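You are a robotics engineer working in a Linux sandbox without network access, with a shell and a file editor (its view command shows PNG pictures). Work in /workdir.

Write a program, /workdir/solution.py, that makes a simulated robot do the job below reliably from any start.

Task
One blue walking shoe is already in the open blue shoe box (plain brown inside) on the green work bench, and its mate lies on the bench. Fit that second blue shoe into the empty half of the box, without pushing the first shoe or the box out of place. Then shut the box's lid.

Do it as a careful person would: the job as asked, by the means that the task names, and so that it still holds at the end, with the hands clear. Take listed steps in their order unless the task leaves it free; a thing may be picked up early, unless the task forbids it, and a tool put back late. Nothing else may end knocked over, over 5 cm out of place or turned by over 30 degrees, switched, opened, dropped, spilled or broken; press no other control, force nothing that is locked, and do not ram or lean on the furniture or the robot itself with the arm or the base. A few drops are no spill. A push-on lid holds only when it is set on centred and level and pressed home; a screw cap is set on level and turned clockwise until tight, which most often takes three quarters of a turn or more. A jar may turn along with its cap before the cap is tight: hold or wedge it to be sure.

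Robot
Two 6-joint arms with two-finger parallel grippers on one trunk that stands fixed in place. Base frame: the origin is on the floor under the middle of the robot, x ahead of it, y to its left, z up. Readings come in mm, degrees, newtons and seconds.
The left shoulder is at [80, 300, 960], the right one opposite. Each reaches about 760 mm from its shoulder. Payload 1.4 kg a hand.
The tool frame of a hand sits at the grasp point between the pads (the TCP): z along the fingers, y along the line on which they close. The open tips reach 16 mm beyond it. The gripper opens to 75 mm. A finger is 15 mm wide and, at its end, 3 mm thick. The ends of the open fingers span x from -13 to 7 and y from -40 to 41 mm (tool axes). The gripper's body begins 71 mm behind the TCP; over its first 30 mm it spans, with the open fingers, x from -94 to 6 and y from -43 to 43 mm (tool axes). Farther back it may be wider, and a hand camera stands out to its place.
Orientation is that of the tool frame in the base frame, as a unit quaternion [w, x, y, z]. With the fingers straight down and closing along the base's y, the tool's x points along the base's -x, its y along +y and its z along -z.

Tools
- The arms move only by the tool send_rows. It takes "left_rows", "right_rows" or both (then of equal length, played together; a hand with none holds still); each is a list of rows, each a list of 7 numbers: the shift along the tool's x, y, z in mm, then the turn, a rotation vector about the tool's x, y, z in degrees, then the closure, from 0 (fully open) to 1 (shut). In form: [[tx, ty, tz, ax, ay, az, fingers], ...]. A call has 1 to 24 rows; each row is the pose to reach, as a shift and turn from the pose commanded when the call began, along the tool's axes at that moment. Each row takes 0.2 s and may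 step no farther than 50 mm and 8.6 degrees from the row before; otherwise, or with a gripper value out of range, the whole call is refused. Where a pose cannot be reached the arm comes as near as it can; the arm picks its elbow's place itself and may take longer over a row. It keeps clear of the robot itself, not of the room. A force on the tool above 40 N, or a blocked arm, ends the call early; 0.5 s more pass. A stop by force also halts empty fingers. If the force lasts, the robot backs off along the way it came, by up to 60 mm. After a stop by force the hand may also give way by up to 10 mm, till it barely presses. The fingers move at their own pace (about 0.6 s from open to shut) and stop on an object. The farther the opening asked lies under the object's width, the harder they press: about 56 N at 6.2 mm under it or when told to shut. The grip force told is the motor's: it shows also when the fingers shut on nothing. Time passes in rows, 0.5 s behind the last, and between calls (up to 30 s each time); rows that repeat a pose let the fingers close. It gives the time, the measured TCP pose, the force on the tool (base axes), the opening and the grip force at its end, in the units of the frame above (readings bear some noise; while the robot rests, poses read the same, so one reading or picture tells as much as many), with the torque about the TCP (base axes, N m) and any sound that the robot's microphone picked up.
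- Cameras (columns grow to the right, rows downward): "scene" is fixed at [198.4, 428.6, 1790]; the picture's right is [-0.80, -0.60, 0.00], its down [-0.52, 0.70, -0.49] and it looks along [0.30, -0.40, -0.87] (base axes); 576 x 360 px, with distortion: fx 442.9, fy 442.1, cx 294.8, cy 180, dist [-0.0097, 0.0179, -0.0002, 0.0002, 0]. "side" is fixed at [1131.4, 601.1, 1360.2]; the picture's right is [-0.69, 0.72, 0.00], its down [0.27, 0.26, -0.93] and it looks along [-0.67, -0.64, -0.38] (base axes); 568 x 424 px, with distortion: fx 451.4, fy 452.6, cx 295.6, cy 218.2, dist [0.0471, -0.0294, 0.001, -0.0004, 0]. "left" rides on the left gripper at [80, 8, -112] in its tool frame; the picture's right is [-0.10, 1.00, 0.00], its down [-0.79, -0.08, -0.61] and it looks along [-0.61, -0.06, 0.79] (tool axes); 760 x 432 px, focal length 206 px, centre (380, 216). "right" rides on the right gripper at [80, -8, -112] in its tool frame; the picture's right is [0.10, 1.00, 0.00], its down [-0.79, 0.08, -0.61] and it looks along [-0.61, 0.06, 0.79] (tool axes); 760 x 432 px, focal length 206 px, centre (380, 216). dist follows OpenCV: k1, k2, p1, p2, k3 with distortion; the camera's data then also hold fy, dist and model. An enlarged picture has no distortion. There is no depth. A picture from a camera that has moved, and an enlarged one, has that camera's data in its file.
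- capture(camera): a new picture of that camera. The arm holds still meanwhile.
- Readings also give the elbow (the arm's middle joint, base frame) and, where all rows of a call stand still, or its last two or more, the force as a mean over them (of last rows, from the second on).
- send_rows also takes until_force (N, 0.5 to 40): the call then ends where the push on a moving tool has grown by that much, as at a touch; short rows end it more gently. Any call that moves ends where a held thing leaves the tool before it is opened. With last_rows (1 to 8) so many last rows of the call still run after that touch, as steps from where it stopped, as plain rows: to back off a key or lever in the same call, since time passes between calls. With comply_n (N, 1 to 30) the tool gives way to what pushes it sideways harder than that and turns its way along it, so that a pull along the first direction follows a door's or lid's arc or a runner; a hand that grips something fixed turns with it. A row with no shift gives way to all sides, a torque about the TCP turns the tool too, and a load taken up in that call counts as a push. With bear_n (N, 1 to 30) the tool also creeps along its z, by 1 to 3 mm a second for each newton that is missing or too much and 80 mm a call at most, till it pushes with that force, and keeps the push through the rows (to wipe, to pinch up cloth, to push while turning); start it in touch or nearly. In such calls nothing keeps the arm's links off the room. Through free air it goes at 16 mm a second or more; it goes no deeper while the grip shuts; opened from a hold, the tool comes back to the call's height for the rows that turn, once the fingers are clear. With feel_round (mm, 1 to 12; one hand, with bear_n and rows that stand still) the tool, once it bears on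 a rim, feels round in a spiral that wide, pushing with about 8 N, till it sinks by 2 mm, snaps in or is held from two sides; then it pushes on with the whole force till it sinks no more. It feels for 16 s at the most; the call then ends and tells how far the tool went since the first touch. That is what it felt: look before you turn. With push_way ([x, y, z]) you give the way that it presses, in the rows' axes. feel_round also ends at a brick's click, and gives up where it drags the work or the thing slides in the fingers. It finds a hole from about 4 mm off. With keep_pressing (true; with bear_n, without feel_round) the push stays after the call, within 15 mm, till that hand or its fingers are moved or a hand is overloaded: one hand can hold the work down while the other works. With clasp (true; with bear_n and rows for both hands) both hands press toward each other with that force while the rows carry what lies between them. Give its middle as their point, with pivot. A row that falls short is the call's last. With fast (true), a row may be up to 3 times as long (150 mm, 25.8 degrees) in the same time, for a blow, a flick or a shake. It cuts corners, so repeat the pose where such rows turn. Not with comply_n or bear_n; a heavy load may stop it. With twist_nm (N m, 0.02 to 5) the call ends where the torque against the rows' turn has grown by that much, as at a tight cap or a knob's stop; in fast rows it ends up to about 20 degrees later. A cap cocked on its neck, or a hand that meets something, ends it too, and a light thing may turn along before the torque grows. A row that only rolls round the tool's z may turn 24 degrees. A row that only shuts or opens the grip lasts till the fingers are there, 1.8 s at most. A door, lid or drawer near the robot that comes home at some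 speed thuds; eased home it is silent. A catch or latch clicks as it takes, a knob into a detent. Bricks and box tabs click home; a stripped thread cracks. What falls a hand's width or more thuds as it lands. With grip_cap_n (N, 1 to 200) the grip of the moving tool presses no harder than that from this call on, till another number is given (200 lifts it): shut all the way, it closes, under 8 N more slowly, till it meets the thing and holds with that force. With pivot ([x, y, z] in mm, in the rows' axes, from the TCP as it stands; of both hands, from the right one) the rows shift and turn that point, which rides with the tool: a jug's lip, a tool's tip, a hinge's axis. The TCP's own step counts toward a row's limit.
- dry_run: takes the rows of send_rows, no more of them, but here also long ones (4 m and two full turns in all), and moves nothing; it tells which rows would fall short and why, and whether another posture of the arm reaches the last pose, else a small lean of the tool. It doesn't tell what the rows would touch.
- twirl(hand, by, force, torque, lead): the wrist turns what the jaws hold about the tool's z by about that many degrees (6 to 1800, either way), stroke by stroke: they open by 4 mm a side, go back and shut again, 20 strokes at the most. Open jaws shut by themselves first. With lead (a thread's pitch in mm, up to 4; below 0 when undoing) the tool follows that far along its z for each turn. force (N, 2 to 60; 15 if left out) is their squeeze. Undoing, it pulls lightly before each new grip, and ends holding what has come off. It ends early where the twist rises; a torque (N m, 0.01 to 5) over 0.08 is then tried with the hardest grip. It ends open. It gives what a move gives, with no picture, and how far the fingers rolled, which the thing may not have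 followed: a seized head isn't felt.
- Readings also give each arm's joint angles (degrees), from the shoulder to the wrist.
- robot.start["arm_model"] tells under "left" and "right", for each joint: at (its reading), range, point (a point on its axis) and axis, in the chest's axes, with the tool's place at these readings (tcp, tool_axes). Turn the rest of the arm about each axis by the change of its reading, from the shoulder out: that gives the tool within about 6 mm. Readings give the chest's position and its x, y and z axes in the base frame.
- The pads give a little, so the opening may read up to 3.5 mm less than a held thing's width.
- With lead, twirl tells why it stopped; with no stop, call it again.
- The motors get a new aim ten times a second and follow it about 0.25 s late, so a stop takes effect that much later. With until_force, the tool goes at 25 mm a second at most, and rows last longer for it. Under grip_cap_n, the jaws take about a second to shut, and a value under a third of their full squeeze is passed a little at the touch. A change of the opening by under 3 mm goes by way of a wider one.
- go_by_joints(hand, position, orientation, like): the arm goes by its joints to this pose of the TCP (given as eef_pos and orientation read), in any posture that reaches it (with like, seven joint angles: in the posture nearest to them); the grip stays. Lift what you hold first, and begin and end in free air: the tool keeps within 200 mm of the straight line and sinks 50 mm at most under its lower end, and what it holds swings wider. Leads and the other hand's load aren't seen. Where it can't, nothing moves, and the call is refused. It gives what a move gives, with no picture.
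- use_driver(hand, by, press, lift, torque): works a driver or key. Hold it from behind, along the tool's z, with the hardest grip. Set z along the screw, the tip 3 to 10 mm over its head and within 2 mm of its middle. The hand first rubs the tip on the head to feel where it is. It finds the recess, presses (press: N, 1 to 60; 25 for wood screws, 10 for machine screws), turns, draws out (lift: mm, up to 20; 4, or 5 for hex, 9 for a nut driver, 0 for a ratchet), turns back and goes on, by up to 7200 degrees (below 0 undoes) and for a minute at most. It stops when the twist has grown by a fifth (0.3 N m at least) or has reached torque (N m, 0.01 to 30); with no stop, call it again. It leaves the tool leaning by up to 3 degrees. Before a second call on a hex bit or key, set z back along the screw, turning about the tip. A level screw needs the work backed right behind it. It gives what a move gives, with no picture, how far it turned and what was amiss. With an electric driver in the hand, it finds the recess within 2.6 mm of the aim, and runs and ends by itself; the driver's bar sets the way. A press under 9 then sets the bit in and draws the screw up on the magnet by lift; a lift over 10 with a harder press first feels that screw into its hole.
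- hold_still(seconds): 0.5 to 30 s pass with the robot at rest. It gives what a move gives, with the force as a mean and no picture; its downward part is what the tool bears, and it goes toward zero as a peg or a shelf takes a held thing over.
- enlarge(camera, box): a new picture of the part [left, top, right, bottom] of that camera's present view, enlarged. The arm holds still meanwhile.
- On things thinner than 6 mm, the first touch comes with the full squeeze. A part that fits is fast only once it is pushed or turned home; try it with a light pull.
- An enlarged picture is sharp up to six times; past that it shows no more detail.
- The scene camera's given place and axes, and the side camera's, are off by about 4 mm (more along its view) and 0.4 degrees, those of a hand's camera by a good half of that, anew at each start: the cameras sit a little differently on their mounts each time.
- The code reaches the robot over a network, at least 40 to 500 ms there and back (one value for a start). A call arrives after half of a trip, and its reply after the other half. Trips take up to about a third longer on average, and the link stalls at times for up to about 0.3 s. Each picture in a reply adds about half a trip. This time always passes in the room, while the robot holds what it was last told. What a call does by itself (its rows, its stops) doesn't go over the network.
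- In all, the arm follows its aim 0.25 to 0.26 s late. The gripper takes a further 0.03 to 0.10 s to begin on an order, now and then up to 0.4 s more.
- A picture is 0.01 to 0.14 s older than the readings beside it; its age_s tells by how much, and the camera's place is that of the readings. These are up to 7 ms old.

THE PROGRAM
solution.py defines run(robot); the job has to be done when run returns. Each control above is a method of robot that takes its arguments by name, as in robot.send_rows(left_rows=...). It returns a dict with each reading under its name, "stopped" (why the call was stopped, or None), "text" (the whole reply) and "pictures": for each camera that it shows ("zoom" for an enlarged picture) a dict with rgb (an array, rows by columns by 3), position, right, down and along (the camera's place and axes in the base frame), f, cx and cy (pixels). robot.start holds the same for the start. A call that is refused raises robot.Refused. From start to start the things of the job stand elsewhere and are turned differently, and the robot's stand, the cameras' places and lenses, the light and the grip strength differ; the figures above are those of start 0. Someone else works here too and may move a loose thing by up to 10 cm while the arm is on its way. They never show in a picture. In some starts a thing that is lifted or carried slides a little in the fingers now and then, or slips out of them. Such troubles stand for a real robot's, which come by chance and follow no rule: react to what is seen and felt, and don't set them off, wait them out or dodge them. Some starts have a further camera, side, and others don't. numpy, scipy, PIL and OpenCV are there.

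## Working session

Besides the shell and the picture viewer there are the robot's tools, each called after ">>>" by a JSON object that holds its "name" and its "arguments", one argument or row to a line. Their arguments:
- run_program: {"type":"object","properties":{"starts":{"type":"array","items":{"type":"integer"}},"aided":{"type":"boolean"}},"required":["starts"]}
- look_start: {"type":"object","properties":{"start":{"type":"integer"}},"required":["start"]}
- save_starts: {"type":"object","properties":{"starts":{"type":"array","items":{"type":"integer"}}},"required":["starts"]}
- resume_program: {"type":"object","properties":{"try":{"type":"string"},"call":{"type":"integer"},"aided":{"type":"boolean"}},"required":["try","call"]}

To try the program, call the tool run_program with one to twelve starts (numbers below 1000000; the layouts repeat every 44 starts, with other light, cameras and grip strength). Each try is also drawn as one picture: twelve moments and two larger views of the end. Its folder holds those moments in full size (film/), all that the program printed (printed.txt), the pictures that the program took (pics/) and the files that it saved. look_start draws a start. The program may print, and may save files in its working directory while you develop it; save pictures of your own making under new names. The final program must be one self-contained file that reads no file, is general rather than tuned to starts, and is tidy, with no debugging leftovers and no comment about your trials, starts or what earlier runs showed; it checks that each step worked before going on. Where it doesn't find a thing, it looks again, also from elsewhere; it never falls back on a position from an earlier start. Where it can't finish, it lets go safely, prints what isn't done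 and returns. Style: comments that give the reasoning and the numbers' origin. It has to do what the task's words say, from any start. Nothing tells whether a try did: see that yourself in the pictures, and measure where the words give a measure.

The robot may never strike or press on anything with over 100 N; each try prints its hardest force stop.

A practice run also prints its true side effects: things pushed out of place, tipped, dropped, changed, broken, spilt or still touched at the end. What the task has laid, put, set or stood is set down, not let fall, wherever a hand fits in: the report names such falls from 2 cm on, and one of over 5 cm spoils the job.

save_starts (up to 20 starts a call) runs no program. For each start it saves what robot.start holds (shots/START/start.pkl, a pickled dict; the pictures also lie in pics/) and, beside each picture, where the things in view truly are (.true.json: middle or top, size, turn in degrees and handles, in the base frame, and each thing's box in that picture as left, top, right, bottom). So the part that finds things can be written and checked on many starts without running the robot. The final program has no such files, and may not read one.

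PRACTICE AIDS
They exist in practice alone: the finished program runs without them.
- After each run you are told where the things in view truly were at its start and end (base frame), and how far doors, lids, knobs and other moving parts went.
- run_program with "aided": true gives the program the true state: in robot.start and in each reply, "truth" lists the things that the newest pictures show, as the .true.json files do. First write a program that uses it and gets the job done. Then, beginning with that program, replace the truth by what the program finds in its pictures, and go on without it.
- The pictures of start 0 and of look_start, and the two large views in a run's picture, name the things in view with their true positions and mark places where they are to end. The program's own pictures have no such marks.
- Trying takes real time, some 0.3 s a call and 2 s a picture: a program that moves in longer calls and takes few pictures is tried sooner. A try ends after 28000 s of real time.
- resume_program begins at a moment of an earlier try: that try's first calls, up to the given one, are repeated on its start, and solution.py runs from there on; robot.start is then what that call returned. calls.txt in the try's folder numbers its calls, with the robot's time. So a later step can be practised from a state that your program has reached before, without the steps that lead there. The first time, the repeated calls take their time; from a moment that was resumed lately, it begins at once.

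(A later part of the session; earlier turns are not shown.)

>>> {"name": "run_program", "arguments": {
  "starts": [758534,715133,496569,648445,416488,879303,106870,171542,739453,604169,239142]
}}

```text
start 758534: the program ran to its end; ended at 191 s after 138 calls; force stops 0; side effects: none; picture: runs/042_start758534/film.png
truly, at the start (base frame, mm): walking shoe middle [445.0, -281.0, 819.0], turned -79.0 degrees; blue shoe box lid middle [476.0, 208.0, 948.0], turned to 150.0 degrees (shut 0.0, open 150.0); right bench drawer middle [456.0, -387.0, 662.0], slid to 0.0 (shut 0.0, open 330.0); sole brush middle [600.0, -456.0, 797.0], turned -70.0 degrees; school shoe middle [671.0, 375.0, 815.0], turned 4.0 degrees; blue shoe box middle [489.0, -4.0, 833.0], turned 3.0 degrees; school shoe middle [669.0, 485.0, 815.0], turned 4.0 degrees; olive duster middle [656.0, 234.0, 793.0], its own corners [[718.0, 296.0, 781.0], [599.0, 275.0, 782.0], [599.0, 205.0, 782.0], [720.0, 199.0, 782.0]], 36% lying open; walking shoe middle [489.0, 49.0, 823.0], turned 3.0 degrees; middle bench drawer middle [456.0, 120.0, 662.0], slid to 0.0 (shut 0.0, open 330.0); flat sandal middle [674.0, 637.0, 807.0], turned -12.0 degrees; tie of the olive duster middle [755.0, 230.0, 782.0]; right small cupboard door middle [824.0, -319.0, 1002.0], turned to 0.0 degrees (shut 0.0, open 112.0)
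truly, at the end (base frame, mm): walking shoe middle [492.0, -54.0, 823.0], turned 3.0 degrees; blue shoe box lid middle [489.0, -11.0, 887.0], turned to -0.0 degrees (shut 0.0, open 150.0)
truly, parts that move: blue shoe box lid turns from 0 (shut) to 150 (open) degrees: 150 at the start, -0 to 150 on the way, -0 at the end; right bench drawer slides from 0 (shut) to 330 (open) mm: 0 at the start, 0 to 0 on the way, 0 at the end; middle bench drawer slides from 0 (shut) to 330 (open) mm: 0 at the start, 0 to 0 on the way, 0 at the end; right small cupboard door turns from 0 (shut) to 112 (open) degrees: 0 at the start, 0 to 0 on the way, 0 at the end; left small cupboard door turns from 0 (shut) to 112 (open) degrees: 0 at the start, 0 to 0 on the way, 0 at the end
Done: both shoes are in the box, and its lid is shut.

start 715133: the program ran to its end; ended at 277 s after 167 calls; force stops 0; side effects: none; picture: runs/042_start715133/film.png
truly, at the start (base frame, mm): walking shoe middle [498.0, -432.0, 819.0], turned 164.0 degrees; blue shoe box top [568.0, -85.0, 783.0], turned 21.0 degrees; blue shoe box lid middle [492.0, 113.0, 948.0], turned to 150.0 degrees (shut 0.0, open 150.0); middle bench drawer middle [456.0, 170.0, 662.0], slid to 0.0 (shut 0.0, open 330.0); olive duster middle [656.0, 284.0, 793.0], its own corners [[718.0, 346.0, 781.0], [599.0, 325.0, 782.0], [599.0, 255.0, 782.0], [720.0, 249.0, 782.0]], 36% lying open; school shoe middle [671.0, 425.0, 815.0], turned 4.0 degrees; sole brush middle [600.0, -598.0, 797.0], turned -70.0 degrees; tie of the olive duster middle [755.0, 280.0, 782.0]; school shoe middle [669.0, 535.0, 815.0], turned 4.0 degrees; walking shoe middle [552.0, -35.0, 823.0], turned 21.0 degrees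; right bench drawer middle [456.0, -337.0, 662.0], slid to 0.0 (shut 0.0, open 330.0); blue shoe box middle [568.0, -85.0, 833.0], turned 21.0 degrees; dark shoe brush middle [830.0, 280.0, 799.0], turned -84.0 degrees
truly, at the end (base frame, mm): walking shoe middle [589.0, -129.0, 823.0], turned -159.0 degrees; blue shoe box lid middle [570.0, -91.0, 887.0], turned to -0.0 degrees (shut 0.0, open 150.0)
truly, parts that move: blue shoe box lid turns from 0 (shut) to 150 (open) degrees: 150 at the start, -0 to 150 on the way, -0 at the end; middle bench drawer slides from 0 (shut) to 330 (open) mm: 0 at the start, 0 to 0 on the way, 0 at the end; right bench drawer slides from 0 (shut) to 330 (open) mm: 0 at the start, 0 to 0 on the way, 0 at the end; right small cupboard door turns from 0 (shut) to 112 (open) degrees: 0 at the start, 0 to 0 on the way, 0 at the end; left small cupboard door turns from 0 (shut) to 112 (open) degrees: 0 at the start, 0 to 0 on the way, 0 at the end
Looking again: the shoe is no longer where it was.
Done: both shoes are in the box, and its lid is shut.

start 496569: the program ran to its end; ended at 240 s after 153 calls; force stops 0; side effects: none; picture: runs/042_start496569/film.png
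truly, at the start (base frame, mm): walking shoe middle [517.0, -330.0, 819.0], turned -162.0 degrees; blue shoe box top [530.0, 59.0, 783.0], turned -123.0 degrees; blue shoe box lid middle [707.0, -58.0, 948.0], turned to 150.0 degrees (shut 0.0, open 150.0); middle bench drawer middle [506.0, 220.0, 662.0], slid to 0.0 (shut 0.0, open 330.0); blue shoe box middle [530.0, 59.0, 833.0], turned -123.0 degrees; olive duster middle [706.0, 334.0, 793.0], its own corners [[768.0, 396.0, 781.0], [649.0, 375.0, 782.0], [649.0, 305.0, 782.0], [770.0, 299.0, 782.0]], 36% lying open; walking shoe middle [572.0, 27.0, 823.0], turned -123.0 degrees; sole brush middle [650.0, -526.0, 797.0], turned -70.0 degrees; school shoe middle [721.0, 475.0, 815.0], turned 4.0 degrees; right bench drawer middle [506.0, -287.0, 662.0], slid to 0.0 (shut 0.0, open 330.0); school shoe middle [719.0, 585.0, 815.0], turned 4.0 degrees
truly, at the end (base frame, mm): walking shoe middle [495.0, 88.0, 823.0], turned -124.0 degrees; blue shoe box lid middle [524.0, 63.0, 887.0], turned to -0.0 degrees (shut 0.0, open 150.0)
truly, parts that move: blue shoe box lid turns from 0 (shut) to 150 (open) degrees: 150 at the start, -0 to 150 on the way, -0 at the end; middle bench drawer slides from 0 (shut) to 330 (open) mm: 0 at the start, 0 to 0 on the way, 0 at the end; right bench drawer slides from 0 (shut) to 330 (open) mm: 0 at the start, 0 to 0 on the way, 0 at the end; right small cupboard door turns from 0 (shut) to 112 (open) degrees: 0 at the start, 0 to 0 on the way, 0 at the end; left small cupboard door turns from 0 (shut) to 112 (open) degrees: 0 at the start, 0 to 0 on the way, 0 at the end
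Done: both shoes are in the box, and its lid is shut.

start 648445: the program ran to its end; ended at 417 s after 228 calls; force stops 0; side effects: none; picture: runs/042_start648445/film.png
truly, at the start (base frame, mm): walking shoe middle [450.0, -194.0, 819.0], turned 177.0 degrees; blue shoe box top [600.0, 62.0, 783.0], turned 175.0 degrees; blue shoe box lid middle [581.0, -150.0, 948.0], turned to 150.0 degrees (shut 0.0, open 150.0); right bench drawer middle [456.0, -337.0, 662.0], slid to 0.0 (shut 0.0, open 330.0); sole brush middle [600.0, -403.0, 797.0], turned -70.0 degrees; middle bench drawer middle [456.0, 170.0, 662.0], slid to 0.0 (shut 0.0, open 330.0); olive duster middle [656.0, 284.0, 793.0], its own corners [[718.0, 346.0, 781.0], [599.0, 325.0, 782.0], [599.0, 255.0, 782.0], [720.0, 249.0, 782.0]], 36% lying open; school shoe middle [671.0, 425.0, 815.0], turned 4.0 degrees; blue shoe box middle [600.0, 62.0, 833.0], turned 175.0 degrees; walking shoe middle [592.0, 10.0, 823.0], turned 175.0 degrees; tie of the olive duster middle [755.0, 280.0, 782.0]; school shoe middle [669.0, 535.0, 815.0], turned 4.0 degrees; dark shoe brush middle [830.0, 280.0, 799.0], turned -84.0 degrees; right small cupboard door middle [824.0, -269.0, 1002.0], turned to 0.0 degrees (shut 0.0, open 112.0)
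truly, at the end (base frame, mm): walking shoe middle [611.0, 111.0, 823.0], turned 174.0 degrees; blue shoe box top [600.0, 62.0, 783.0], turned 175.0 degrees; blue shoe box lid middle [601.0, 69.0, 887.0], turned to -0.0 degrees (shut 0.0, open 150.0)
truly, parts that move: blue shoe box lid turns from 0 (shut) to 150 (open) degrees: 150 at the start, -0 to 150 on the way, -0 at the end; right bench drawer slides from 0 (shut) to 330 (open) mm: 0 at the start, 0 to 0 on the way, 0 at the end; middle bench drawer slides from 0 (shut) to 330 (open) mm: 0 at the start, 0 to 0 on the way, 0 at the end; right small cupboard door turns from 0 (shut) to 112 (open) degrees: 0 at the start, 0 to 0 on the way, 0 at the end; left small cupboard door turns from 0 (shut) to 112 (open) degrees: 0 at the start, 0 to 0 on the way, 0 at the end
Done: both shoes are in the box, and its lid is shut.

start 416488: the program ran to its end; ended at 360 s after 225 calls; force stops 0; side effects: none; picture: runs/042_start416488/film.png
truly, at the start (base frame, mm): walking shoe middle [589.0, -248.0, 819.0], turned 157.0 degrees; blue shoe box top [672.0, 1.0, 783.0], turned -168.0 degrees; blue shoe box lid middle [715.0, -207.0, 948.0], turned to 150.0 degrees (shut 0.0, open 150.0); right bench drawer middle [556.0, -337.0, 662.0], slid to 0.0 (shut 0.0, open 330.0); middle bench drawer middle [556.0, 170.0, 662.0], slid to 0.0 (shut 0.0, open 330.0); sole brush middle [700.0, -488.0, 797.0], turned -70.0 degrees; olive duster middle [756.0, 284.0, 793.0], its own corners [[818.0, 346.0, 781.0], [699.0, 325.0, 782.0], [699.0, 255.0, 782.0], [820.0, 249.0, 782.0]], 36% lying open; walking shoe middle [680.0, -51.0, 823.0], turned -168.0 degrees; school shoe middle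 [771.0, 425.0, 815.0], turned 4.0 degrees; blue shoe box middle [672.0, 1.0, 833.0], turned -168.0 degrees
truly, at the end (base frame, mm): walking shoe middle [666.0, 47.0, 823.0], turned 11.0 degrees; blue shoe box top [672.0, 1.0, 783.0], turned -168.0 degrees; blue shoe box lid middle [671.0, 8.0, 887.0], turned to -0.0 degrees (shut 0.0, open 150.0)
truly, parts that move: blue shoe box lid turns from 0 (shut) to 150 (open) degrees: 150 at the start, -0 to 150 on the way, -0 at the end; right bench drawer slides from 0 (shut) to 330 (open) mm: 0 at the start, 0 to 0 on the way, 0 at the end; middle bench drawer slides from 0 (shut) to 330 (open) mm: 0 at the start, 0 to 0 on the way, 0 at the end; right small cupboard door turns from 0 (shut) to 112 (open) degrees: 0 at the start, 0 to 0 on the way, 0 at the end; left small cupboard door turns from 0 (shut) to 112 (open) degrees: 0 at the start, 0 to 0 on the way, 0 at the end
Done: both shoes are in the box, and its lid is shut.

start 879303: the program ran to its end; ended at 253 s after 167 calls; force stops 0; side effects: none; picture: runs/042_start879303/film.png
truly, at the start (base frame, mm): walking shoe middle [509.0, -271.0, 819.0], turned -23.0 degrees; blue shoe box top [595.0, -7.0, 783.0], turned 11.0 degrees; blue shoe box lid middle [556.0, 202.0, 948.0], turned to 150.0 degrees (shut 0.0, open 150.0); right bench drawer middle [506.0, -387.0, 662.0], slid to 0.0 (shut 0.0, open 330.0); middle bench drawer middle [506.0, 120.0, 662.0], slid to 0.0 (shut 0.0, open 330.0); sole brush middle [650.0, -464.0, 797.0], turned -70.0 degrees; olive duster middle [706.0, 234.0, 793.0], its own corners [[768.0, 296.0, 781.0], [649.0, 275.0, 782.0], [649.0, 205.0, 782.0], [770.0, 199.0, 782.0]],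 36% lying open; walking shoe middle [588.0, 45.0, 823.0], turned 11.0 degrees; school shoe middle [721.0, 375.0, 815.0], turned 4.0 degrees; blue shoe box middle [595.0, -7.0, 833.0], turned 11.0 degrees; school shoe middle [719.0, 485.0, 815.0], turned 4.0 degrees; left bench drawer middle [506.0, 627.0, 662.0], slid to 0.0 (shut 0.0, open 330.0)
truly, at the end (base frame, mm): walking shoe middle [604.0, -58.0, 823.0], turned 10.0 degrees; blue shoe box lid middle [596.0, -14.0, 887.0], turned to -0.0 degrees (shut 0.0, open 150.0)
truly, parts that move: blue shoe box lid turns from 0 (shut) to 150 (open) degrees: 150 at the start, -0 to 150 on the way, -0 at the end; right bench drawer slides from 0 (shut) to 330 (open) mm: 0 at the start, 0 to 0 on the way, 0 at the end; middle bench drawer slides from 0 (shut) to 330 (open) mm: 0 at the start, 0 to 0 on the way, 0 at the end; left bench drawer slides from 0 (shut) to 330 (open) mm: 0 at the start, 0 to 0 on the way, 0 at the end; right small cupboard door turns from 0 (shut) to 112 (open) degrees: 0 at the start, 0 to 0 on the way, 0 at the end; left small cupboard door turns from 0 (shut) to 112 (open) degrees: 0 at the start, 0 to 0 on the way, 0 at the end
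Looking again: the shoe is no longer where it was.
Done: both shoes are in the box, and its lid is shut.

start 106870: the program ran to its end; ended at 573 s after 348 calls; force stops 0; side effects: none; picture: runs/042_start106870/film.png
truly, at the start (base frame, mm): walking shoe middle [460.0, -217.0, 819.0], turned 163.0 degrees; blue shoe box lid middle [532.0, -144.0, 948.0], turned to 150.0 degrees (shut 0.0, open 150.0); right bench drawer middle [506.0, -337.0, 662.0], slid to 0.0 (shut 0.0, open 330.0); blue shoe box middle [530.0, 68.0, 833.0], turned -179.0 degrees; middle bench drawer middle [506.0, 170.0, 662.0], slid to 0.0 (shut 0.0, open 330.0); sole brush middle [650.0, -477.0, 797.0], turned -70.0 degrees; walking shoe middle [528.0, 15.0, 823.0], turned -179.0 degrees; olive duster middle [706.0, 284.0, 793.0], its own corners [[768.0, 346.0, 781.0], [649.0, 325.0, 782.0], [649.0, 255.0, 782.0], [770.0, 249.0, 782.0]], 36% lying open; school shoe middle [721.0, 425.0, 815.0], turned 4.0 degrees; school shoe middle [719.0, 535.0, 815.0], turned 4.0 degrees; tie of the olive duster middle [805.0, 280.0, 782.0]
truly, at the end (base frame, mm): walking shoe middle [544.0, 123.0, 823.0], turned -178.0 degrees; blue shoe box lid middle [530.0, 75.0, 887.0], turned to -0.0 degrees (shut 0.0, open 150.0)
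truly, parts that move: blue shoe box lid turns from 0 (shut) to 150 (open) degrees: 150 at the start, -0 to 150 on the way, -0 at the end; right bench drawer slides from 0 (shut) to 330 (open) mm: 0 at the start, 0 to 0 on the way, 0 at the end; middle bench drawer slides from 0 (shut) to 330 (open) mm: 0 at the start, 0 to 0 on the way, 0 at the end; right small cupboard door turns from 0 (shut) to 112 (open) degrees: 0 at the start, 0 to 0 on the way, 0 at the end; left small cupboard door turns from 0 (shut) to 112 (open) degrees: 0 at the start, 0 to 0 on the way, 0 at the end
Looking again: the shoe is no longer where it was.
Looking again: the arm cannot set the shoe down there with this hold.
Done: both shoes are in the box, and its lid is shut.

start 171542: the program ran to its end; ended at 389 s after 213 calls; force stops 0; side effects: none; picture: runs/042_start171542/film.png
truly, at the start (base frame, mm): walking shoe middle [415.0, -384.0, 819.0], turned -131.0 degrees; blue shoe box top [655.0, -15.0, 783.0], turned 118.0 degrees; blue shoe box lid middle [467.0, -114.0, 948.0], turned to 150.0 degrees (shut 0.0, open 150.0); middle bench drawer middle [506.0, 170.0, 662.0], slid to 0.0 (shut 0.0, open 330.0); olive duster middle [706.0, 284.0, 793.0], its own corners [[768.0, 346.0, 781.0], [649.0, 325.0, 782.0], [649.0, 255.0, 782.0], [770.0, 249.0, 782.0]], 36% lying open; sole brush middle [618.0, -530.0, 797.0], turned -70.0 degrees; school shoe middle [721.0, 425.0, 815.0], turned 4.0 degrees; right bench drawer middle [506.0, -337.0, 662.0], slid to 0.0 (shut 0.0, open 330.0); walking shoe middle [607.0, -37.0, 823.0], turned 118.0 degrees; school shoe middle [719.0, 535.0, 815.0], turned 4.0 degrees; blue shoe box middle [655.0,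 -15.0, 833.0], turned 118.0 degrees; tie of the olive duster middle [805.0, 280.0, 782.0]; left bench drawer middle [506.0, 677.0, 662.0], slid to 0.0 (shut 0.0, open 330.0)
truly, at the end (base frame, mm): walking shoe middle [698.0, 16.0, 823.0], turned -61.0 degrees; blue shoe box lid middle [661.0, -12.0, 887.0], turned to -0.0 degrees (shut 0.0, open 150.0)
truly, parts that move: blue shoe box lid turns from 0 (shut) to 150 (open) degrees: 150 at the start, 0 to 150 on the way, -0 at the end; middle bench drawer slides from 0 (shut) to 330 (open) mm: 0 at the start, 0 to 0 on the way, 0 at the end; right bench drawer slides from 0 (shut) to 330 (open) mm: 0 at the start, 0 to 0 on the way, 0 at the end; left bench drawer slides from 0 (shut) to 330 (open) mm: 0 at the start, 0 to 0 on the way, 0 at the end; right small cupboard door turns from 0 (shut) to 112 (open) degrees: 0 at the start, 0 to 0 on the way, 0 at the end; left small cupboard door turns from 0 (shut) to 112 (open) degrees: 0 at the start, 0 to 0 on the way, 0 at the end
Looking again: the shoe is no longer where it was.
Done: both shoes are in the box, and its lid is shut.

start 739453: the program ran to its end; ended at 249 s after 142 calls; force stops 0; side effects: none; picture: runs/042_start739453/film.png
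truly, at the start (base frame, mm): walking shoe middle [504.0, -325.0, 819.0], turned -10.0 degrees; blue shoe box top [481.0, 48.0, 783.0], turned -72.0 degrees; blue shoe box lid middle [683.0, 113.0, 948.0], turned to 150.0 degrees (shut 0.0, open 150.0); blue shoe box middle [481.0, 48.0, 833.0], turned -72.0 degrees; olive duster middle [656.0, 334.0, 793.0], its own corners [[718.0, 396.0, 781.0], [599.0, 375.0, 782.0], [599.0, 305.0, 782.0], [720.0, 299.0, 782.0]], 36% lying open; walking shoe middle [532.0, 61.0, 823.0], turned -72.0 degrees; sole brush middle [644.0, -480.0, 797.0], turned -70.0 degrees; school shoe middle [671.0, 475.0, 815.0], turned 4.0 degrees; right bench drawer middle [456.0, -287.0, 662.0], slid to 0.0 (shut 0.0, open 330.0); tie of the olive duster middle [755.0, 330.0, 782.0]; school shoe middle [669.0, 585.0, 815.0], turned 4.0 degrees; dark shoe brush middle [830.0, 330.0, 799.0], turned -84.0 degrees
truly, at the end (base frame, mm): walking shoe middle [436.0, 39.0, 823.0], turned 107.0 degrees; blue shoe box lid middle [474.0, 46.0, 887.0], turned to -0.0 degrees (shut 0.0, open 150.0)
truly, parts that move: blue shoe box lid turns from 0 (shut) to 150 (open) degrees: 150 at the start, -0 to 150 on the way, -0 at the end; right bench drawer slides from 0 (shut) to 330 (open) mm: 0 at the start, 0 to 0 on the way, 0 at the end; right small cupboard door turns from 0 (shut) to 112 (open) degrees: 0 at the start, 0 to 0 on the way, 0 at the end; left small cupboard door turns from 0 (shut) to 112 (open) degrees: 0 at the start, 0 to 0 on the way, 0 at the end
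Done: both shoes are in the box, and its lid is shut.

start 604169: the program ran to its end; ended at 203 s after 146 calls; force stops 0; side effects: none; picture: runs/042_start604169/film.png
truly, at the start (base frame, mm): walking shoe middle [424.0, -340.0, 819.0], turned 164.0 degrees; blue shoe box top [488.0, -29.0, 783.0], turned -53.0 degrees; blue shoe box lid middle [658.0, 99.0, 948.0], turned to 150.0 degrees (shut 0.0, open 150.0); sole brush middle [539.0, -530.0, 797.0], turned -70.0 degrees; middle bench drawer middle [506.0, 170.0, 662.0], slid to 0.0 (shut 0.0, open 330.0); blue shoe box middle [488.0, -29.0, 833.0], turned -53.0 degrees; olive duster middle [706.0, 284.0, 793.0], its own corners [[768.0, 346.0, 781.0], [649.0, 325.0, 782.0], [649.0, 255.0, 782.0], [770.0, 249.0, 782.0]], 36% lying open; walking shoe middle [532.0, 0.0, 823.0], turned -53.0 degrees; school shoe middle [721.0, 425.0, 815.0], turned 4.0 degrees; school shoe middle [719.0, 535.0, 815.0], turned 4.0 degrees; tie of the olive duster middle [805.0, 280.0, 782.0]
truly, at the end (base frame, mm): walking shoe middle [453.0, -56.0, 823.0], turned -53.0 degrees; blue shoe box lid middle [483.0, -33.0, 887.0], turned to -0.0 degrees (shut 0.0, open 150.0); sole brush middle [539.0, -530.0, 797.0], turned -70.0 degrees
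truly, parts that move: blue shoe box lid turns from 0 (shut) to 150 (open) degrees: 150 at the start, -0 to 150 on the way, -0 at the end; middle bench drawer slides from 0 (shut) to 330 (open) mm: 0 at the start, 0 to 0 on the way, 0 at the end; right small cupboard door turns from 0 (shut) to 112 (open) degrees: 0 at the start, 0 to 0 on the way, 0 at the end; left small cupboard door turns from 0 (shut) to 112 (open) degrees: 0 at the start, 0 to 0 on the way, 0 at the end
Done: both shoes are in the box, and its lid is shut.

start 239142: the program ran to its end; ended at 314 s after 187 calls; force stops 0; side effects: none; picture: runs/042_start239142/film.png
truly, at the start (base frame, mm): walking shoe middle [483.0, -281.0, 819.0], turned -161.0 degrees; blue shoe box lid middle [596.0, -134.0, 948.0], turned to 150.0 degrees (shut 0.0, open 150.0); right bench drawer middle [506.0, -287.0, 662.0], slid to 0.0 (shut 0.0, open 330.0); middle bench drawer middle [506.0, 220.0, 662.0], slid to 0.0 (shut 0.0, open 330.0); sole brush middle [596.0, -480.0, 797.0], turned -70.0 degrees; blue shoe box middle [586.0, 78.0, 833.0], turned -177.0 degrees; olive duster middle [706.0, 334.0, 793.0], its own corners [[768.0, 396.0, 781.0], [649.0, 375.0, 782.0], [649.0, 305.0, 782.0], [770.0, 299.0, 782.0]], 36% lying open; walking shoe middle [585.0, 25.0, 823.0], turned -177.0 degrees; school shoe middle [721.0, 475.0, 815.0], turned 4.0 degrees; tie of the olive duster middle [805.0, 330.0, 782.0]; school shoe middle [719.0, 585.0, 815.0], turned 4.0 degrees
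truly, at the end (base frame, mm): walking shoe middle [584.0, 127.0, 823.0], turned 2.0 degrees; blue shoe box lid middle [586.0, 85.0, 887.0], turned to -0.0 degrees (shut 0.0, open 150.0); sole brush middle [596.0, -480.0, 797.0], turned -70.0 degrees
truly, parts that move: blue shoe box lid turns from 0 (shut) to 150 (open) degrees: 150 at the start, -0 to 150 on the way, -0 at the end; right bench drawer slides from 0 (shut) to 330 (open) mm: 0 at the start, 0 to 0 on the way, 0 at the end; middle bench drawer slides from 0 (shut) to 330 (open) mm: 0 at the start, 0 to 0 on the way, 0 at the end; right small cupboard door turns from 0 (shut) to 112 (open) degrees: 0 at the start, 0 to 0 on the way, 0 at the end; left small cupboard door turns from 0 (shut) to 112 (open) degrees: 0 at the start, 0 to 0 on the way, 0 at the end
Done: both shoes are in the box, and its lid is shut.
```

>>> {"name": "run_program", "arguments": {
  "starts": [494485,220472,706328,609335,57822,113246,805952,827467,453665,491709,506196]
}}

```text
start 494485: the program ran to its end; ended at 220 s after 148 calls; force stops 0; side effects: none; picture: runs/043_start494485/film.png
truly, at the start (base frame, mm): walking shoe middle [479.0, -208.0, 819.0], turned 180.0 degrees; blue shoe box top [506.0, 39.0, 783.0], turned -86.0 degrees; blue shoe box lid middle [718.0, 55.0, 948.0], turned to 150.0 degrees (shut 0.0, open 150.0); right bench drawer middle [506.0, -337.0, 662.0], slid to 0.0 (shut 0.0, open 330.0); middle bench drawer middle [506.0, 170.0, 662.0], slid to 0.0 (shut 0.0, open 330.0); blue shoe box middle [506.0, 39.0, 833.0], turned -86.0 degrees; sole brush middle [650.0, -479.0, 797.0], turned -70.0 degrees; walking shoe middle [559.0, 40.0, 823.0],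 turned -86.0 degrees; olive duster middle [706.0, 284.0, 793.0], its own corners [[768.0, 346.0, 781.0], [649.0, 325.0, 782.0], [649.0, 255.0, 782.0], [770.0, 249.0, 782.0]], 36% lying open; school shoe middle [721.0, 425.0, 815.0], turned 4.0 degrees; school shoe middle [719.0, 535.0, 815.0], turned 4.0 degrees; tie of the olive duster middle [805.0, 280.0, 782.0]
truly, at the end (base frame, mm): walking shoe middle [459.0, 26.0, 823.0], turned -85.0 degrees; blue shoe box top [506.0, 39.0, 783.0], turned -86.0 degrees; blue shoe box lid middle [500.0, 38.0, 887.0], turned to -0.0 degrees (shut 0.0, open 150.0)
truly, parts that move: blue shoe box lid turns from 0 (shut) to 150 (open) degrees: 150 at the start, -0 to 150 on the way, -0 at the end; right bench drawer slides from 0 (shut) to 330 (open) mm: 0 at the start, 0 to 0 on the way, 0 at the end; middle bench drawer slides from 0 (shut) to 330 (open) mm: 0 at the start, 0 to 0 on the way, 0 at the end; right small cupboard door turns from 0 (shut) to 112 (open) degrees: 0 at the start, 0 to 0 on the way, 0 at the end; left small cupboard door turns from 0 (shut) to 112 (open) degrees: 0 at the start, 0 to 0 on the way, 0 at the end; surface cleaner bottle trigger turns from 0 (shut) to 20 (open) degrees: -0 at the start, -0 to -0 on the way, -0 at the end
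Done: both shoes are in the box, and its lid is shut.

start 220472: the program ran to its end; ended at 332 s after 184 calls; force stops 0; side effects: none; picture: runs/043_start220472/film.png
truly, at the start (base frame, mm): walking shoe middle [535.0, -300.0, 819.0], turned 180.0 degrees; blue shoe box top [648.0, -62.0, 783.0], turned 36.0 degrees; blue shoe box lid middle [522.0, 109.0, 948.0], turned to 150.0 degrees (shut 0.0, open 150.0); right bench drawer middle [556.0, -337.0, 662.0], slid to 0.0 (shut 0.0, open 330.0); middle bench drawer middle [556.0, 170.0, 662.0], slid to 0.0 (shut 0.0, open 330.0); blue shoe box middle [648.0, -62.0, 833.0], turned 36.0 degrees; sole brush middle [655.0, -530.0, 797.0], turned -70.0 degrees; olive duster middle [756.0, 284.0, 793.0], its own corners [[818.0, 346.0, 781.0], [699.0, 325.0, 782.0], [699.0, 255.0, 782.0], [820.0, 249.0, 782.0]], 36% lying open; walking shoe middle [619.0, -18.0, 823.0], turned 36.0 degrees; school shoe middle [771.0, 425.0, 815.0], turned 4.0 degrees
truly, at the end (base frame, mm): walking shoe middle [669.0, -108.0, 823.0], turned 36.0 degrees; blue shoe box top [648.0, -62.0, 783.0], turned 36.0 degrees; blue shoe box lid middle [652.0, -68.0, 887.0], turned to -0.0 degrees (shut 0.0, open 150.0)
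truly, parts that move: blue shoe box lid turns from 0 (shut) to 150 (open) degrees: 150 at the start, -0 to 150 on the way, -0 at the end; right bench drawer slides from 0 (shut) to 330 (open) mm: 0 at the start, 0 to 0 on the way, 0 at the end; middle bench drawer slides from 0 (shut) to 330 (open) mm: 0 at the start, 0 to 0 on the way, 0 at the end; right small cupboard door turns from 0 (shut) to 112 (open) degrees: 0 at the start, 0 to 0 on the way, 0 at the end; left small cupboard door turns from 0 (shut) to 112 (open) degrees: 0 at the start, 0 to 0 on the way, 0 at the end; left bench drawer slides from 0 (shut) to 330 (open) mm: 0 at the start, 0 to 0 on the way, 0 at the end
Done: both shoes are in the box, and its lid is shut.

start 706328: the program ran to its end; ended at 233 s after 145 calls; force stops 0; side effects: none; picture: runs/043_start706328/film.png
truly, at the start (base frame, mm): walking shoe middle [492.0, -350.0, 819.0], turned -13.0 degrees; blue shoe box top [606.0, 18.0, 783.0], turned -3.0 degrees; blue shoe box lid middle [616.0, 230.0, 948.0], turned to 150.0 degrees (shut 0.0, open 150.0); middle bench drawer middle [556.0, 170.0, 662.0], slid to 0.0 (shut 0.0, open 330.0); right bench drawer middle [556.0, -337.0, 662.0], slid to 0.0 (shut 0.0, open 330.0); sole brush middle [700.0, -488.0, 797.0], turned -70.0 degrees; walking shoe middle [612.0, 70.0, 823.0], turned -3.0 degrees; blue shoe box middle [606.0, 18.0, 833.0], turned -3.0 degrees
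truly, at the end (base frame, mm): walking shoe middle [603.0, -31.0, 823.0], turned -3.0 degrees; blue shoe box lid middle [606.0, 11.0, 887.0], turned to -0.0 degrees (shut 0.0, open 150.0)
truly, parts that move: blue shoe box lid turns from 0 (shut) to 150 (open) degrees: 150 at the start, -0 to 150 on the way, -0 at the end; middle bench drawer slides from 0 (shut) to 330 (open) mm: 0 at the start, 0 to 0 on the way, 0 at the end; right bench drawer slides from 0 (shut) to 330 (open) mm: 0 at the start, 0 to 0 on the way, 0 at the end; left small cupboard door turns from 0 (shut) to 112 (open) degrees: 0 at the start, 0 to 0 on the way, 0 at the end; left bench drawer slides from 0 (shut) to 330 (open) mm: 0 at the start, 0 to 0 on the way, 0 at the end
Done: both shoes are in the box, and its lid is shut.

start 609335: the program ran to its end; ended at 273 s after 154 calls; force stops 0; side effects: none; picture: runs/043_start609335/film.png
truly, at the start (base frame, mm): walking shoe middle [478.0, -349.0, 819.0], turned 142.0 degrees; blue shoe box lid middle [549.0, -203.0, 948.0], turned to 150.0 degrees (shut 0.0, open 150.0); right bench drawer middle [556.0, -387.0, 662.0], slid to 0.0 (shut 0.0, open 330.0); sole brush middle [615.0, -580.0, 797.0], turned -70.0 degrees; blue shoe box middle [514.0, 7.0, 833.0], turned -171.0 degrees; middle bench drawer middle [556.0, 120.0, 662.0], slid to 0.0 (shut 0.0, open 330.0); walking shoe middle [520.0, -45.0, 823.0], turned -171.0 degrees; olive duster middle [756.0, 234.0, 793.0], its own corners [[818.0, 296.0, 781.0], [699.0, 275.0, 782.0], [699.0, 205.0, 782.0], [820.0, 199.0, 782.0]], 36% lying open; school shoe middle [771.0, 375.0, 815.0], turned 4.0 degrees; left bench drawer middle [556.0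, 627.0, 662.0], slid to 0.0 (shut 0.0, open 330.0); school shoe middle [769.0, 485.0, 815.0], turned 4.0 degrees
truly, at the end (base frame, mm): walking shoe middle [504.0, 57.0, 823.0], turned -171.0 degrees; blue shoe box lid middle [513.0, 14.0, 887.0], turned to -0.0 degrees (shut 0.0, open 150.0)
truly, parts that move: blue shoe box lid turns from 0 (shut) to 150 (open) degrees: 150 at the start, -0 to 150 on the way, -0 at the end; right bench drawer slides from 0 (shut) to 330 (open) mm: 0 at the start, 0 to 0 on the way, 0 at the end; middle bench drawer slides from 0 (shut) to 330 (open) mm: 0 at the start, 0 to 0 on the way, 0 at the end; left bench drawer slides from 0 (shut) to 330 (open) mm: 0 at the start, 0 to 0 on the way, 0 at the end; right small cupboard door turns from 0 (shut) to 112 (open) degrees: 0 at the start, 0 to 0 on the way, 0 at the end; left small cupboard door turns from 0 (shut) to 112 (open) degrees: 0 at the start, 0 to 0 on the way, 0 at the end
Done: both shoes are in the box, and its lid is shut.

start 57822: the program ran to its end; ended at 380 s after 219 calls; force stops 0; side effects: none; picture: runs/043_start57822/film.png
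truly, at the start (base frame, mm): walking shoe middle [675.0, -19.0, 819.0], turned 5.0 degrees; blue shoe box top [569.0, 368.0, 783.0], turned 125.0 degrees; blue shoe box lid middle [400.0, 251.0, 959.0], turned to 143.3 degrees (shut 0.0, open 150.0); middle bench drawer middle [273.0, 443.0, 662.0], slid to 0.0 (shut 0.0, open 330.0); walking shoe middle [523.0, 340.0, 823.0], turned 125.0 degrees; blue shoe box middle [569.0, 368.0, 833.0], turned 125.0 degrees; olive duster middle [334.0, 665.0, 793.0], its own corners [[334.0, 752.0, 781.0], [265.0, 653.0, 782.0], [314.0, 603.0, 782.0], [404.0, 685.0, 782.0]], 36% lying open
truly, at the end (base frame, mm): walking shoe middle [616.0, 400.0, 823.0], turned -52.0 degrees; blue shoe box lid middle [574.0, 372.0, 887.0], turned to -0.0 degrees (shut 0.0, open 150.0); olive duster middle [334.0, 665.0, 793.0], its own corners [[334.0, 752.0, 781.0], [265.0, 653.0, 782.0], [314.0, 603.0, 782.0], [404.0, 685.0, 782.0]], 36% lying open; school shoe middle [244.0, 775.0, 815.0], turned 49.0 degrees; tie of the olive duster middle [406.0, 732.0, 782.0]; middle bench drawer middle [273.0, 443.0, 662.0], slid to 0.0 (shut 0.0, open 330.0); school shoe middle [166.0, 851.0, 815.0], turned 49.0 degrees; walking shoe middle [524.0, 340.0, 823.0], turned 125.0 degrees; dark shoe brush middle [460.0, 785.0, 799.0], turned -39.0 degrees; left small cupboard door middle [647.0, 589.0, 1002.0], turned to 0.0 degrees (shut 0.0, open 112.0); blue shoe box middle [569.0, 368.0, 833.0], turned 125.0 degrees
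truly, parts that move: blue shoe box lid turns from 0 (shut) to 150 (open) degrees: 143.3 at the start, -0 to 150 on the way, -0 at the end; middle bench drawer slides from 0 (shut) to 330 (open) mm: 0 at the start, 0 to 0 on the way, 0 at the end; left small cupboard door turns from 0 (shut) to 112 (open) degrees: 0 at the start, 0 to 0 on the way, 0 at the end; right bench drawer slides from 0 (shut) to 330 (open) mm: 0 at the start, 0 to 0 on the way, 0 at the end; right small cupboard door turns from 0 (shut) to 112 (open) degrees: 0 at the start, 0 to 0 on the way, 0 at the end
Looking again: the shoe is no longer where it was.
Done: both shoes are in the box, and its lid is shut.

start 113246: the program ran to its end; ended at 365 s after 218 calls; force stops 0; side effects: none; picture: runs/043_start113246/film.png
truly, at the start (base frame, mm): walking shoe middle [501.0, -485.0, 819.0], turned -27.0 degrees; blue shoe box top [575.0, -139.0, 783.0], turned -33.0 degrees; blue shoe box lid middle [690.0, 38.0, 950.0], turned to 149.0 degrees (shut 0.0, open 150.0); middle bench drawer middle [506.0, 120.0, 662.0], slid to 0.0 (shut 0.0, open 330.0); olive duster middle [706.0, 234.0, 793.0], its own corners [[768.0, 296.0, 781.0], [649.0, 275.0, 782.0], [649.0, 205.0, 782.0], [770.0, 199.0, 782.0]], 36% lying open; school shoe middle [721.0, 375.0, 815.0], turned 4.0 degrees; school shoe middle [719.0, 485.0, 815.0], turned 4.0 degrees; right bench drawer middle [506.0, -387.0, 662.0], slid to 0.0 (shut 0.0, open 330.0); left bench drawer middle [506.0, 627.0, 662.0], slid to 0.0 (shut 0.0, open 330.0); sole brush middle [650.0, -682.0, 797.0], turned -70.0 degrees; tie of the olive duster middle [805.0, 230.0, 782.0]
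truly, at the end (base frame, mm): walking shoe middle [553.0, -184.0, 823.0], turned 148.0 degrees; blue shoe box top [575.0, -139.0, 783.0], turned -33.0 degrees; blue shoe box lid middle [571.0, -145.0, 887.0], turned to -0.0 degrees (shut 0.0, open 150.0)
truly, parts that move: blue shoe box lid turns from 0 (shut) to 150 (open) degrees: 149 at the start, -0 to 149 on the way, -0 at the end; middle bench drawer slides from 0 (shut) to 330 (open) mm: 0 at the start, 0 to 0 on the way, 0 at the end; right bench drawer slides from 0 (shut) to 330 (open) mm: 0 at the start, 0 to 0 on the way, 0 at the end; left bench drawer slides from 0 (shut) to 330 (open) mm: 0 at the start, 0 to 0 on the way, 0 at the end; right small cupboard door turns from 0 (shut) to 112 (open) degrees: 0 at the start, 0 to 0 on the way, 0 at the end; left small cupboard door turns from 0 (shut) to 112 (open) degrees: -0 at the start, -0 to -0 on the way, -0 at the end
Looking again: the shoe has slid to the fingers' ends.
Done: both shoes are in the box, and its lid is shut.

start 805952: the program ran to its end; ended at 314 s after 212 calls; force stops 0; side effects: none; picture: runs/043_start805952/film.png
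truly, at the start (base frame, mm): walking shoe middle [346.0, -435.0, 819.0], turned 101.0 degrees; blue shoe box top [412.0, -128.0, 783.0], turned -166.0 degrees; blue shoe box lid middle [465.0, -334.0, 948.0], turned to 150.0 degrees (shut 0.0, open 150.0); sole brush middle [504.0, -580.0, 797.0], turned -70.0 degrees; walking shoe middle [422.0, -180.0, 823.0], turned -166.0 degrees; olive duster middle [656.0, 234.0, 793.0], its own corners [[718.0, 296.0, 781.0], [599.0, 275.0, 782.0], [599.0, 205.0, 782.0], [720.0, 199.0, 782.0]], 36% lying open; blue shoe box middle [412.0, -128.0, 833.0], turned -166.0 degrees; right bench drawer middle [456.0, -387.0, 662.0], slid to 0.0 (shut 0.0, open 330.0); middle bench drawer middle [456.0, 120.0, 662.0], slid to 0.0 (shut 0.0, open 330.0); school shoe middle [671.0, 375.0, 815.0], turned 4.0 degrees
truly, at the end (base frame, mm): walking shoe middle [407.0, -81.0, 823.0], turned -166.0 degrees; blue shoe box lid middle [410.0, -121.0, 887.0], turned to -0.0 degrees (shut 0.0, open 150.0); sole brush middle [504.0, -580.0, 797.0], turned -70.0 degrees
truly, parts that move: blue shoe box lid turns from 0 (shut) to 150 (open) degrees: 150 at the start, -0 to 150 on the way, -0 at the end; right bench drawer slides from 0 (shut) to 330 (open) mm: 0 at the start, 0 to 0 on the way, 0 at the end; middle bench drawer slides from 0 (shut) to 330 (open) mm: 0 at the start, 0 to 0 on the way, 0 at the end; right small cupboard door turns from 0 (shut) to 112 (open) degrees: 0 at the start, 0 to 0 on the way, 0 at the end; left small cupboard door turns from 0 (shut) to 112 (open) degrees: 0 at the start, 0 to 0 on the way, 0 at the end
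Looking again: the shoe is no longer where it was.
Done: both shoes are in the box, and its lid is shut.

start 827467: the program ran to its end; ended at 219 s after 143 calls; force stops 0; side effects: none; picture: runs/043_start827467/film.png
truly, at the start (base frame, mm): walking shoe middle [482.0, -175.0, 819.0], turned -30.0 degrees; blue shoe box top [614.0, 127.0, 783.0], turned 72.0 degrees; blue shoe box lid middle [411.0, 192.0, 948.0], turned to 150.0 degrees (shut 0.0, open 150.0); sole brush middle [600.0, -361.0, 797.0], turned -70.0 degrees; olive duster middle [656.0, 534.0, 793.0], its own corners [[718.0, 596.0, 781.0], [599.0, 575.0, 782.0], [599.0, 505.0, 782.0], [720.0, 499.0, 782.0]], 36% lying open; walking shoe middle [564.0, 146.0, 823.0], turned 72.0 degrees; blue shoe box middle [614.0, 127.0, 833.0], turned 72.0 degrees; steel water bowl middle [780.0, -305.0, 813.0], turned -90.0 degrees; school shoe middle [671.0, 675.0, 815.0], turned 4.0 degrees; tie of the olive duster middle [755.0, 530.0, 782.0]
truly, at the end (base frame, mm): walking shoe middle [672.0, 101.0, 823.0], turned 71.0 degrees; blue shoe box top [614.0, 127.0, 783.0], turned 72.0 degrees; blue shoe box lid middle [620.0, 125.0, 887.0], turned to -0.0 degrees (shut 0.0, open 150.0)
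truly, parts that move: blue shoe box lid turns from 0 (shut) to 150 (open) degrees: 150 at the start, -0 to 150 on the way, -0 at the end; right small cupboard door turns from 0 (shut) to 112 (open) degrees: 0 at the start, 0 to 0 on the way, 0 at the end; left small cupboard door turns from 0 (shut) to 112 (open) degrees: 0 at the start, 0 to 0 on the way, 0 at the end; middle bench drawer slides from 0 (shut) to 330 (open) mm: 0 at the start, 0 to 0 on the way, 0 at the end
Done: both shoes are in the box, and its lid is shut.

start 453665: the program ran to its end; ended at 251 s after 168 calls; force stops 0; side effects: none; picture: runs/043_start453665/film.png
truly, at the start (base frame, mm): walking shoe middle [449.0, -396.0, 819.0], turned 112.0 degrees; blue shoe box lid middle [517.0, 154.0, 948.0], turned to 150.0 degrees (shut 0.0, open 150.0); olive duster middle [656.0, 234.0, 793.0], its own corners [[718.0, 296.0, 781.0], [599.0, 275.0, 782.0], [599.0, 205.0, 782.0], [720.0, 199.0, 782.0]], 36% lying open; middle bench drawer middle [456.0, 120.0, 662.0], slid to 0.0 (shut 0.0, open 330.0); school shoe middle [671.0, 375.0, 815.0], turned 4.0 degrees; walking shoe middle [502.0, -5.0, 823.0], turned -7.0 degrees; school shoe middle [669.0, 485.0, 815.0], turned 4.0 degrees; right bench drawer middle [456.0, -387.0, 662.0], slid to 0.0 (shut 0.0, open 330.0); sole brush middle [600.0, -482.0, 797.0], turned -70.0 degrees; tie of the olive duster middle [755.0, 230.0, 782.0]; blue shoe box middle [493.0, -57.0, 833.0], turned -7.0 degrees; dark shoe brush middle [830.0, 230.0, 799.0], turned -84.0 degrees
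truly, at the end (base frame, mm): walking shoe middle [491.0, -109.0, 823.0], turned 173.0 degrees; blue shoe box lid middle [492.0, -64.0, 887.0], turned to -0.0 degrees (shut 0.0, open 150.0)
truly, parts that move: blue shoe box lid turns from 0 (shut) to 150 (open) degrees: 150 at the start, -0 to 150 on the way, -0 at the end; middle bench drawer slides from 0 (shut) to 330 (open) mm: 0 at the start, 0 to 0 on the way, 0 at the end; right bench drawer slides from 0 (shut) to 330 (open) mm: 0 at the start, 0 to 0 on the way, 0 at the end; right small cupboard door turns from 0 (shut) to 112 (open) degrees: 0 at the start, 0 to 0 on the way, 0 at the end; left small cupboard door turns from 0 (shut) to 112 (open) degrees: 0 at the start, 0 to 0 on the way, 0 at the end
Looking again: the shoe is no longer where it was.
Done: both shoes are in the box, and its lid is shut.

start 491709: the program ran to its end; ended at 208 s after 141 calls; force stops 0; side effects: none; picture: runs/043_start491709/film.png
truly, at the start (base frame, mm): walking shoe middle [386.0, -429.0, 819.0], turned 49.0 degrees; blue shoe box top [516.0, -26.0, 783.0], turned 8.0 degrees; blue shoe box lid middle [488.0, 185.0, 948.0], turned to 150.0 degrees (shut 0.0, open 150.0); middle bench drawer middle [456.0, 220.0, 662.0], slid to 0.0 (shut 0.0, open 330.0); olive duster middle [656.0, 334.0, 793.0], its own corners [[718.0, 396.0, 781.0], [599.0, 375.0, 782.0], [599.0, 305.0, 782.0], [720.0, 299.0, 782.0]], 36% lying open; walking shoe middle [512.0, 27.0, 823.0], turned 8.0 degrees; sole brush middle [600.0, -548.0, 797.0], turned -70.0 degrees; school shoe middle [671.0, 475.0, 815.0], turned 4.0 degrees; blue shoe box middle [516.0, -26.0, 833.0], turned 8.0 degrees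; tie of the olive duster middle [755.0, 330.0, 782.0]; right bench drawer middle [456.0, -287.0, 662.0], slid to 0.0 (shut 0.0, open 330.0); school shoe middle [669.0, 585.0, 815.0], turned 4.0 degrees; dark shoe brush middle [830.0, 330.0, 799.0], turned -84.0 degrees
truly, at the end (base frame, mm): walking shoe middle [523.0, -77.0, 823.0], turned 7.0 degrees; blue shoe box top [516.0, -26.0, 783.0], turned 8.0 degrees; blue shoe box lid middle [517.0, -33.0, 887.0], turned to -0.0 degrees (shut 0.0, open 150.0)
truly, parts that move: blue shoe box lid turns from 0 (shut) to 150 (open) degrees: 150 at the start, 0 to 150 on the way, -0 at the end; middle bench drawer slides from 0 (shut) to 330 (open) mm: 0 at the start, 0 to 0 on the way, 0 at the end; right bench drawer slides from 0 (shut) to 330 (open) mm: 0 at the start, 0 to 0 on the way, 0 at the end; left small cupboard door turns from 0 (shut) to 112 (open) degrees: 0 at the start, 0 to 0 on the way, 0 at the end; right small cupboard door turns from 0 (shut) to 112 (open) degrees: 0 at the start, 0 to 0 on the way, 0 at the end
Done: both shoes are in the box, and its lid is shut.

start 506196: the program ran to its end; ended at 287 s after 186 calls; force stops 0; side effects: none; picture: runs/043_start506196/film.png
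truly, at the start (base frame, mm): walking shoe middle [471.0, -328.0, 819.0], turned -84.0 degrees; blue shoe box top [509.0, 10.0, 783.0], turned -171.0 degrees; blue shoe box lid middle [542.0, -200.0, 948.0], turned to 150.0 degrees (shut 0.0, open 150.0); right bench drawer middle [506.0, -337.0, 662.0], slid to 0.0 (shut 0.0, open 330.0); middle bench drawer middle [506.0, 170.0, 662.0], slid to 0.0 (shut 0.0, open 330.0); sole brush middle [650.0, -465.0, 797.0], turned -70.0 degrees; blue shoe box middle [509.0, 10.0, 833.0], turned -171.0 degrees; olive duster middle [706.0, 284.0, 793.0], its own corners [[768.0, 346.0, 781.0], [649.0, 325.0, 782.0], [649.0, 255.0, 782.0], [770.0, 249.0, 782.0]], 36% lying open; school shoe middle [721.0, 425.0, 815.0], turned 4.0 degrees; walking shoe middle [514.0, -43.0, 823.0], turned -171.0 degrees; school shoe middle [719.0, 535.0, 815.0], turned 4.0 degrees; tie of the olive duster middle [805.0, 280.0, 782.0]
truly, at the end (base frame, mm): walking shoe middle [508.0, 59.0, 823.0], turned -170.0 degrees; blue shoe box top [509.0, 10.0, 783.0], turned -171.0 degrees; blue shoe box lid middle [508.0, 17.0, 887.0], turned to -0.0 degrees (shut 0.0, open 150.0)
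truly, parts that move: blue shoe box lid turns from 0 (shut) to 150 (open) degrees: 150 at the start, -0 to 150 on the way, -0 at the end; right bench drawer slides from 0 (shut) to 330 (open) mm: 0 at the start, 0 to 0 on the way, 0 at the end; middle bench drawer slides from 0 (shut) to 330 (open) mm: 0 at the start, 0 to 0 on the way, 0 at the end; right small cupboard door turns from 0 (shut) to 112 (open) degrees: 0 at the start, 0 to 0 on the way, 0 at the end; left small cupboard door turns from 0 (shut) to 112 (open) degrees: 0 at the start, 0 to 0 on the way, 0 at the end
Done: both shoes are in the box, and its lid is shut.
```

```bash
cd /workdir; for d in runs/040_* runs/041_* runs/042_*; do echo "== $d: $(tr '\n' '|' < $d/printed.txt)"; done; ls runs/042_start106870
```

```text
== runs/040_start141799: Done: both shoes are in the box, and its lid is shut.|
== runs/040_start298243: Looking again: the shoe is no longer where it was.|Done: both shoes are in the box, and its lid is shut.|
== runs/040_start454249: Looking again: the right arm did not get there (stopped in row 7 (right hand): the held thing left the tool; the commanded pose is now the measured one).|Looking again: the shoe is no longer where it was.|Done: both shoes are in the box, and its lid is shut.|
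== runs/040_start538229: Done: both shoes are in the box, and its lid is shut.|
== runs/040_start617845: Looking again: the shoe is no longer where it was.|Looking again: the shoe slipped out of the fingers.|Looking again: the right arm did not get there (stopped in row 1 (right hand): the held thing left the tool; the commanded pose is now the measured one).|Done: both shoes are in the box, and its lid is shut.|
== runs/040_start717040: Done: both shoes are in the box, and its lid is shut.|
== runs/040_start767956: Looking again: the shoe has slid to the fingers' ends.|Done: both shoes are in the box, and its lid is shut.|
== runs/040_start791046: Looking again: the shoe is no longer where it was.|Done: both shoes are in the box, and its lid is shut.|
== runs/040_start815022: Done: both shoes are in the box, and its lid is shut.|
== runs/040_start87294: Done: both shoes are in the box, and its lid is shut.|
== runs/040_start91843: Done: both shoes are in the box, and its lid is shut.|
== runs/041_start119350: Done: both shoes are in the box, and its lid is shut.|
== runs/041_start260492: Looking again: the right arm did not get there (stopped in row 1 (right hand): the held thing left the tool; the commanded pose is now the measured one).|Done: both shoes are in the box, and its lid is shut.|
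== runs/041_start353268: Looking again: the shoe is no longer where it was.|Done: both shoes are in the box, and its lid is shut.|
== runs/041_start359499: Done: both shoes are in the box, and its lid is shut.|
== runs/041_start433531: Looking again: the right arm did not get there (stopped in row 7 (right hand): the held thing left the tool; the commanded pose is now the measured one).|Done: both shoes are in the box, and its lid is shut.|
== runs/041_start434227: Looking again: the shoe is no longer where it was.|Done: both shoes are in the box, and its lid is shut.|
== runs/041_start522632: Done: both shoes are in the box, and its lid is shut.|
== runs/041_start654684: Done: both shoes are in the box, and its lid is shut.|
== runs/041_start672623: Done: both shoes are in the box, and its lid is shut.|
== runs/041_start829515: Done: both shoes are in the box, and its lid is shut.|
== runs/041_start845574: Done: both shoes are in the box, and its lid is shut.|
== runs/042_start106870: Looking again: the shoe is no longer where it was.|Looking again: the arm cannot set the shoe down there with this hold.|Done: both shoes are in the box, and its lid is shut.|
== runs/042_start171542: Looking again: the shoe is no longer where it was.|Done: both shoes are in the box, and its lid is shut.|
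== runs/042_start239142: Done: both shoes are in the box, and its lid is shut.|
== runs/042_start416488: Done: both shoes are in the box, and its lid is shut.|
== runs/042_start496569: Done: both shoes are in the box, and its lid is shut.|
== runs/042_start604169: Done: both shoes are in the box, and its lid is shut.|
== runs/042_start648445: Done: both shoes are in the box, and its lid is shut.|
== runs/042_start715133: Looking again: the shoe is no longer where it was.|Done: both shoes are in the box, and its lid is shut.|
== runs/042_start739453: Done: both shoes are in the box, and its lid is shut.|
== runs/042_start758534: Done: both shoes are in the box, and its lid is shut.|
== runs/042_start879303: Looking again: the shoe is no longer where it was.|Done: both shoes are in the box, and its lid is shut.|
calls.txt
film
film.png
pics
printed.txt
solution.py
```

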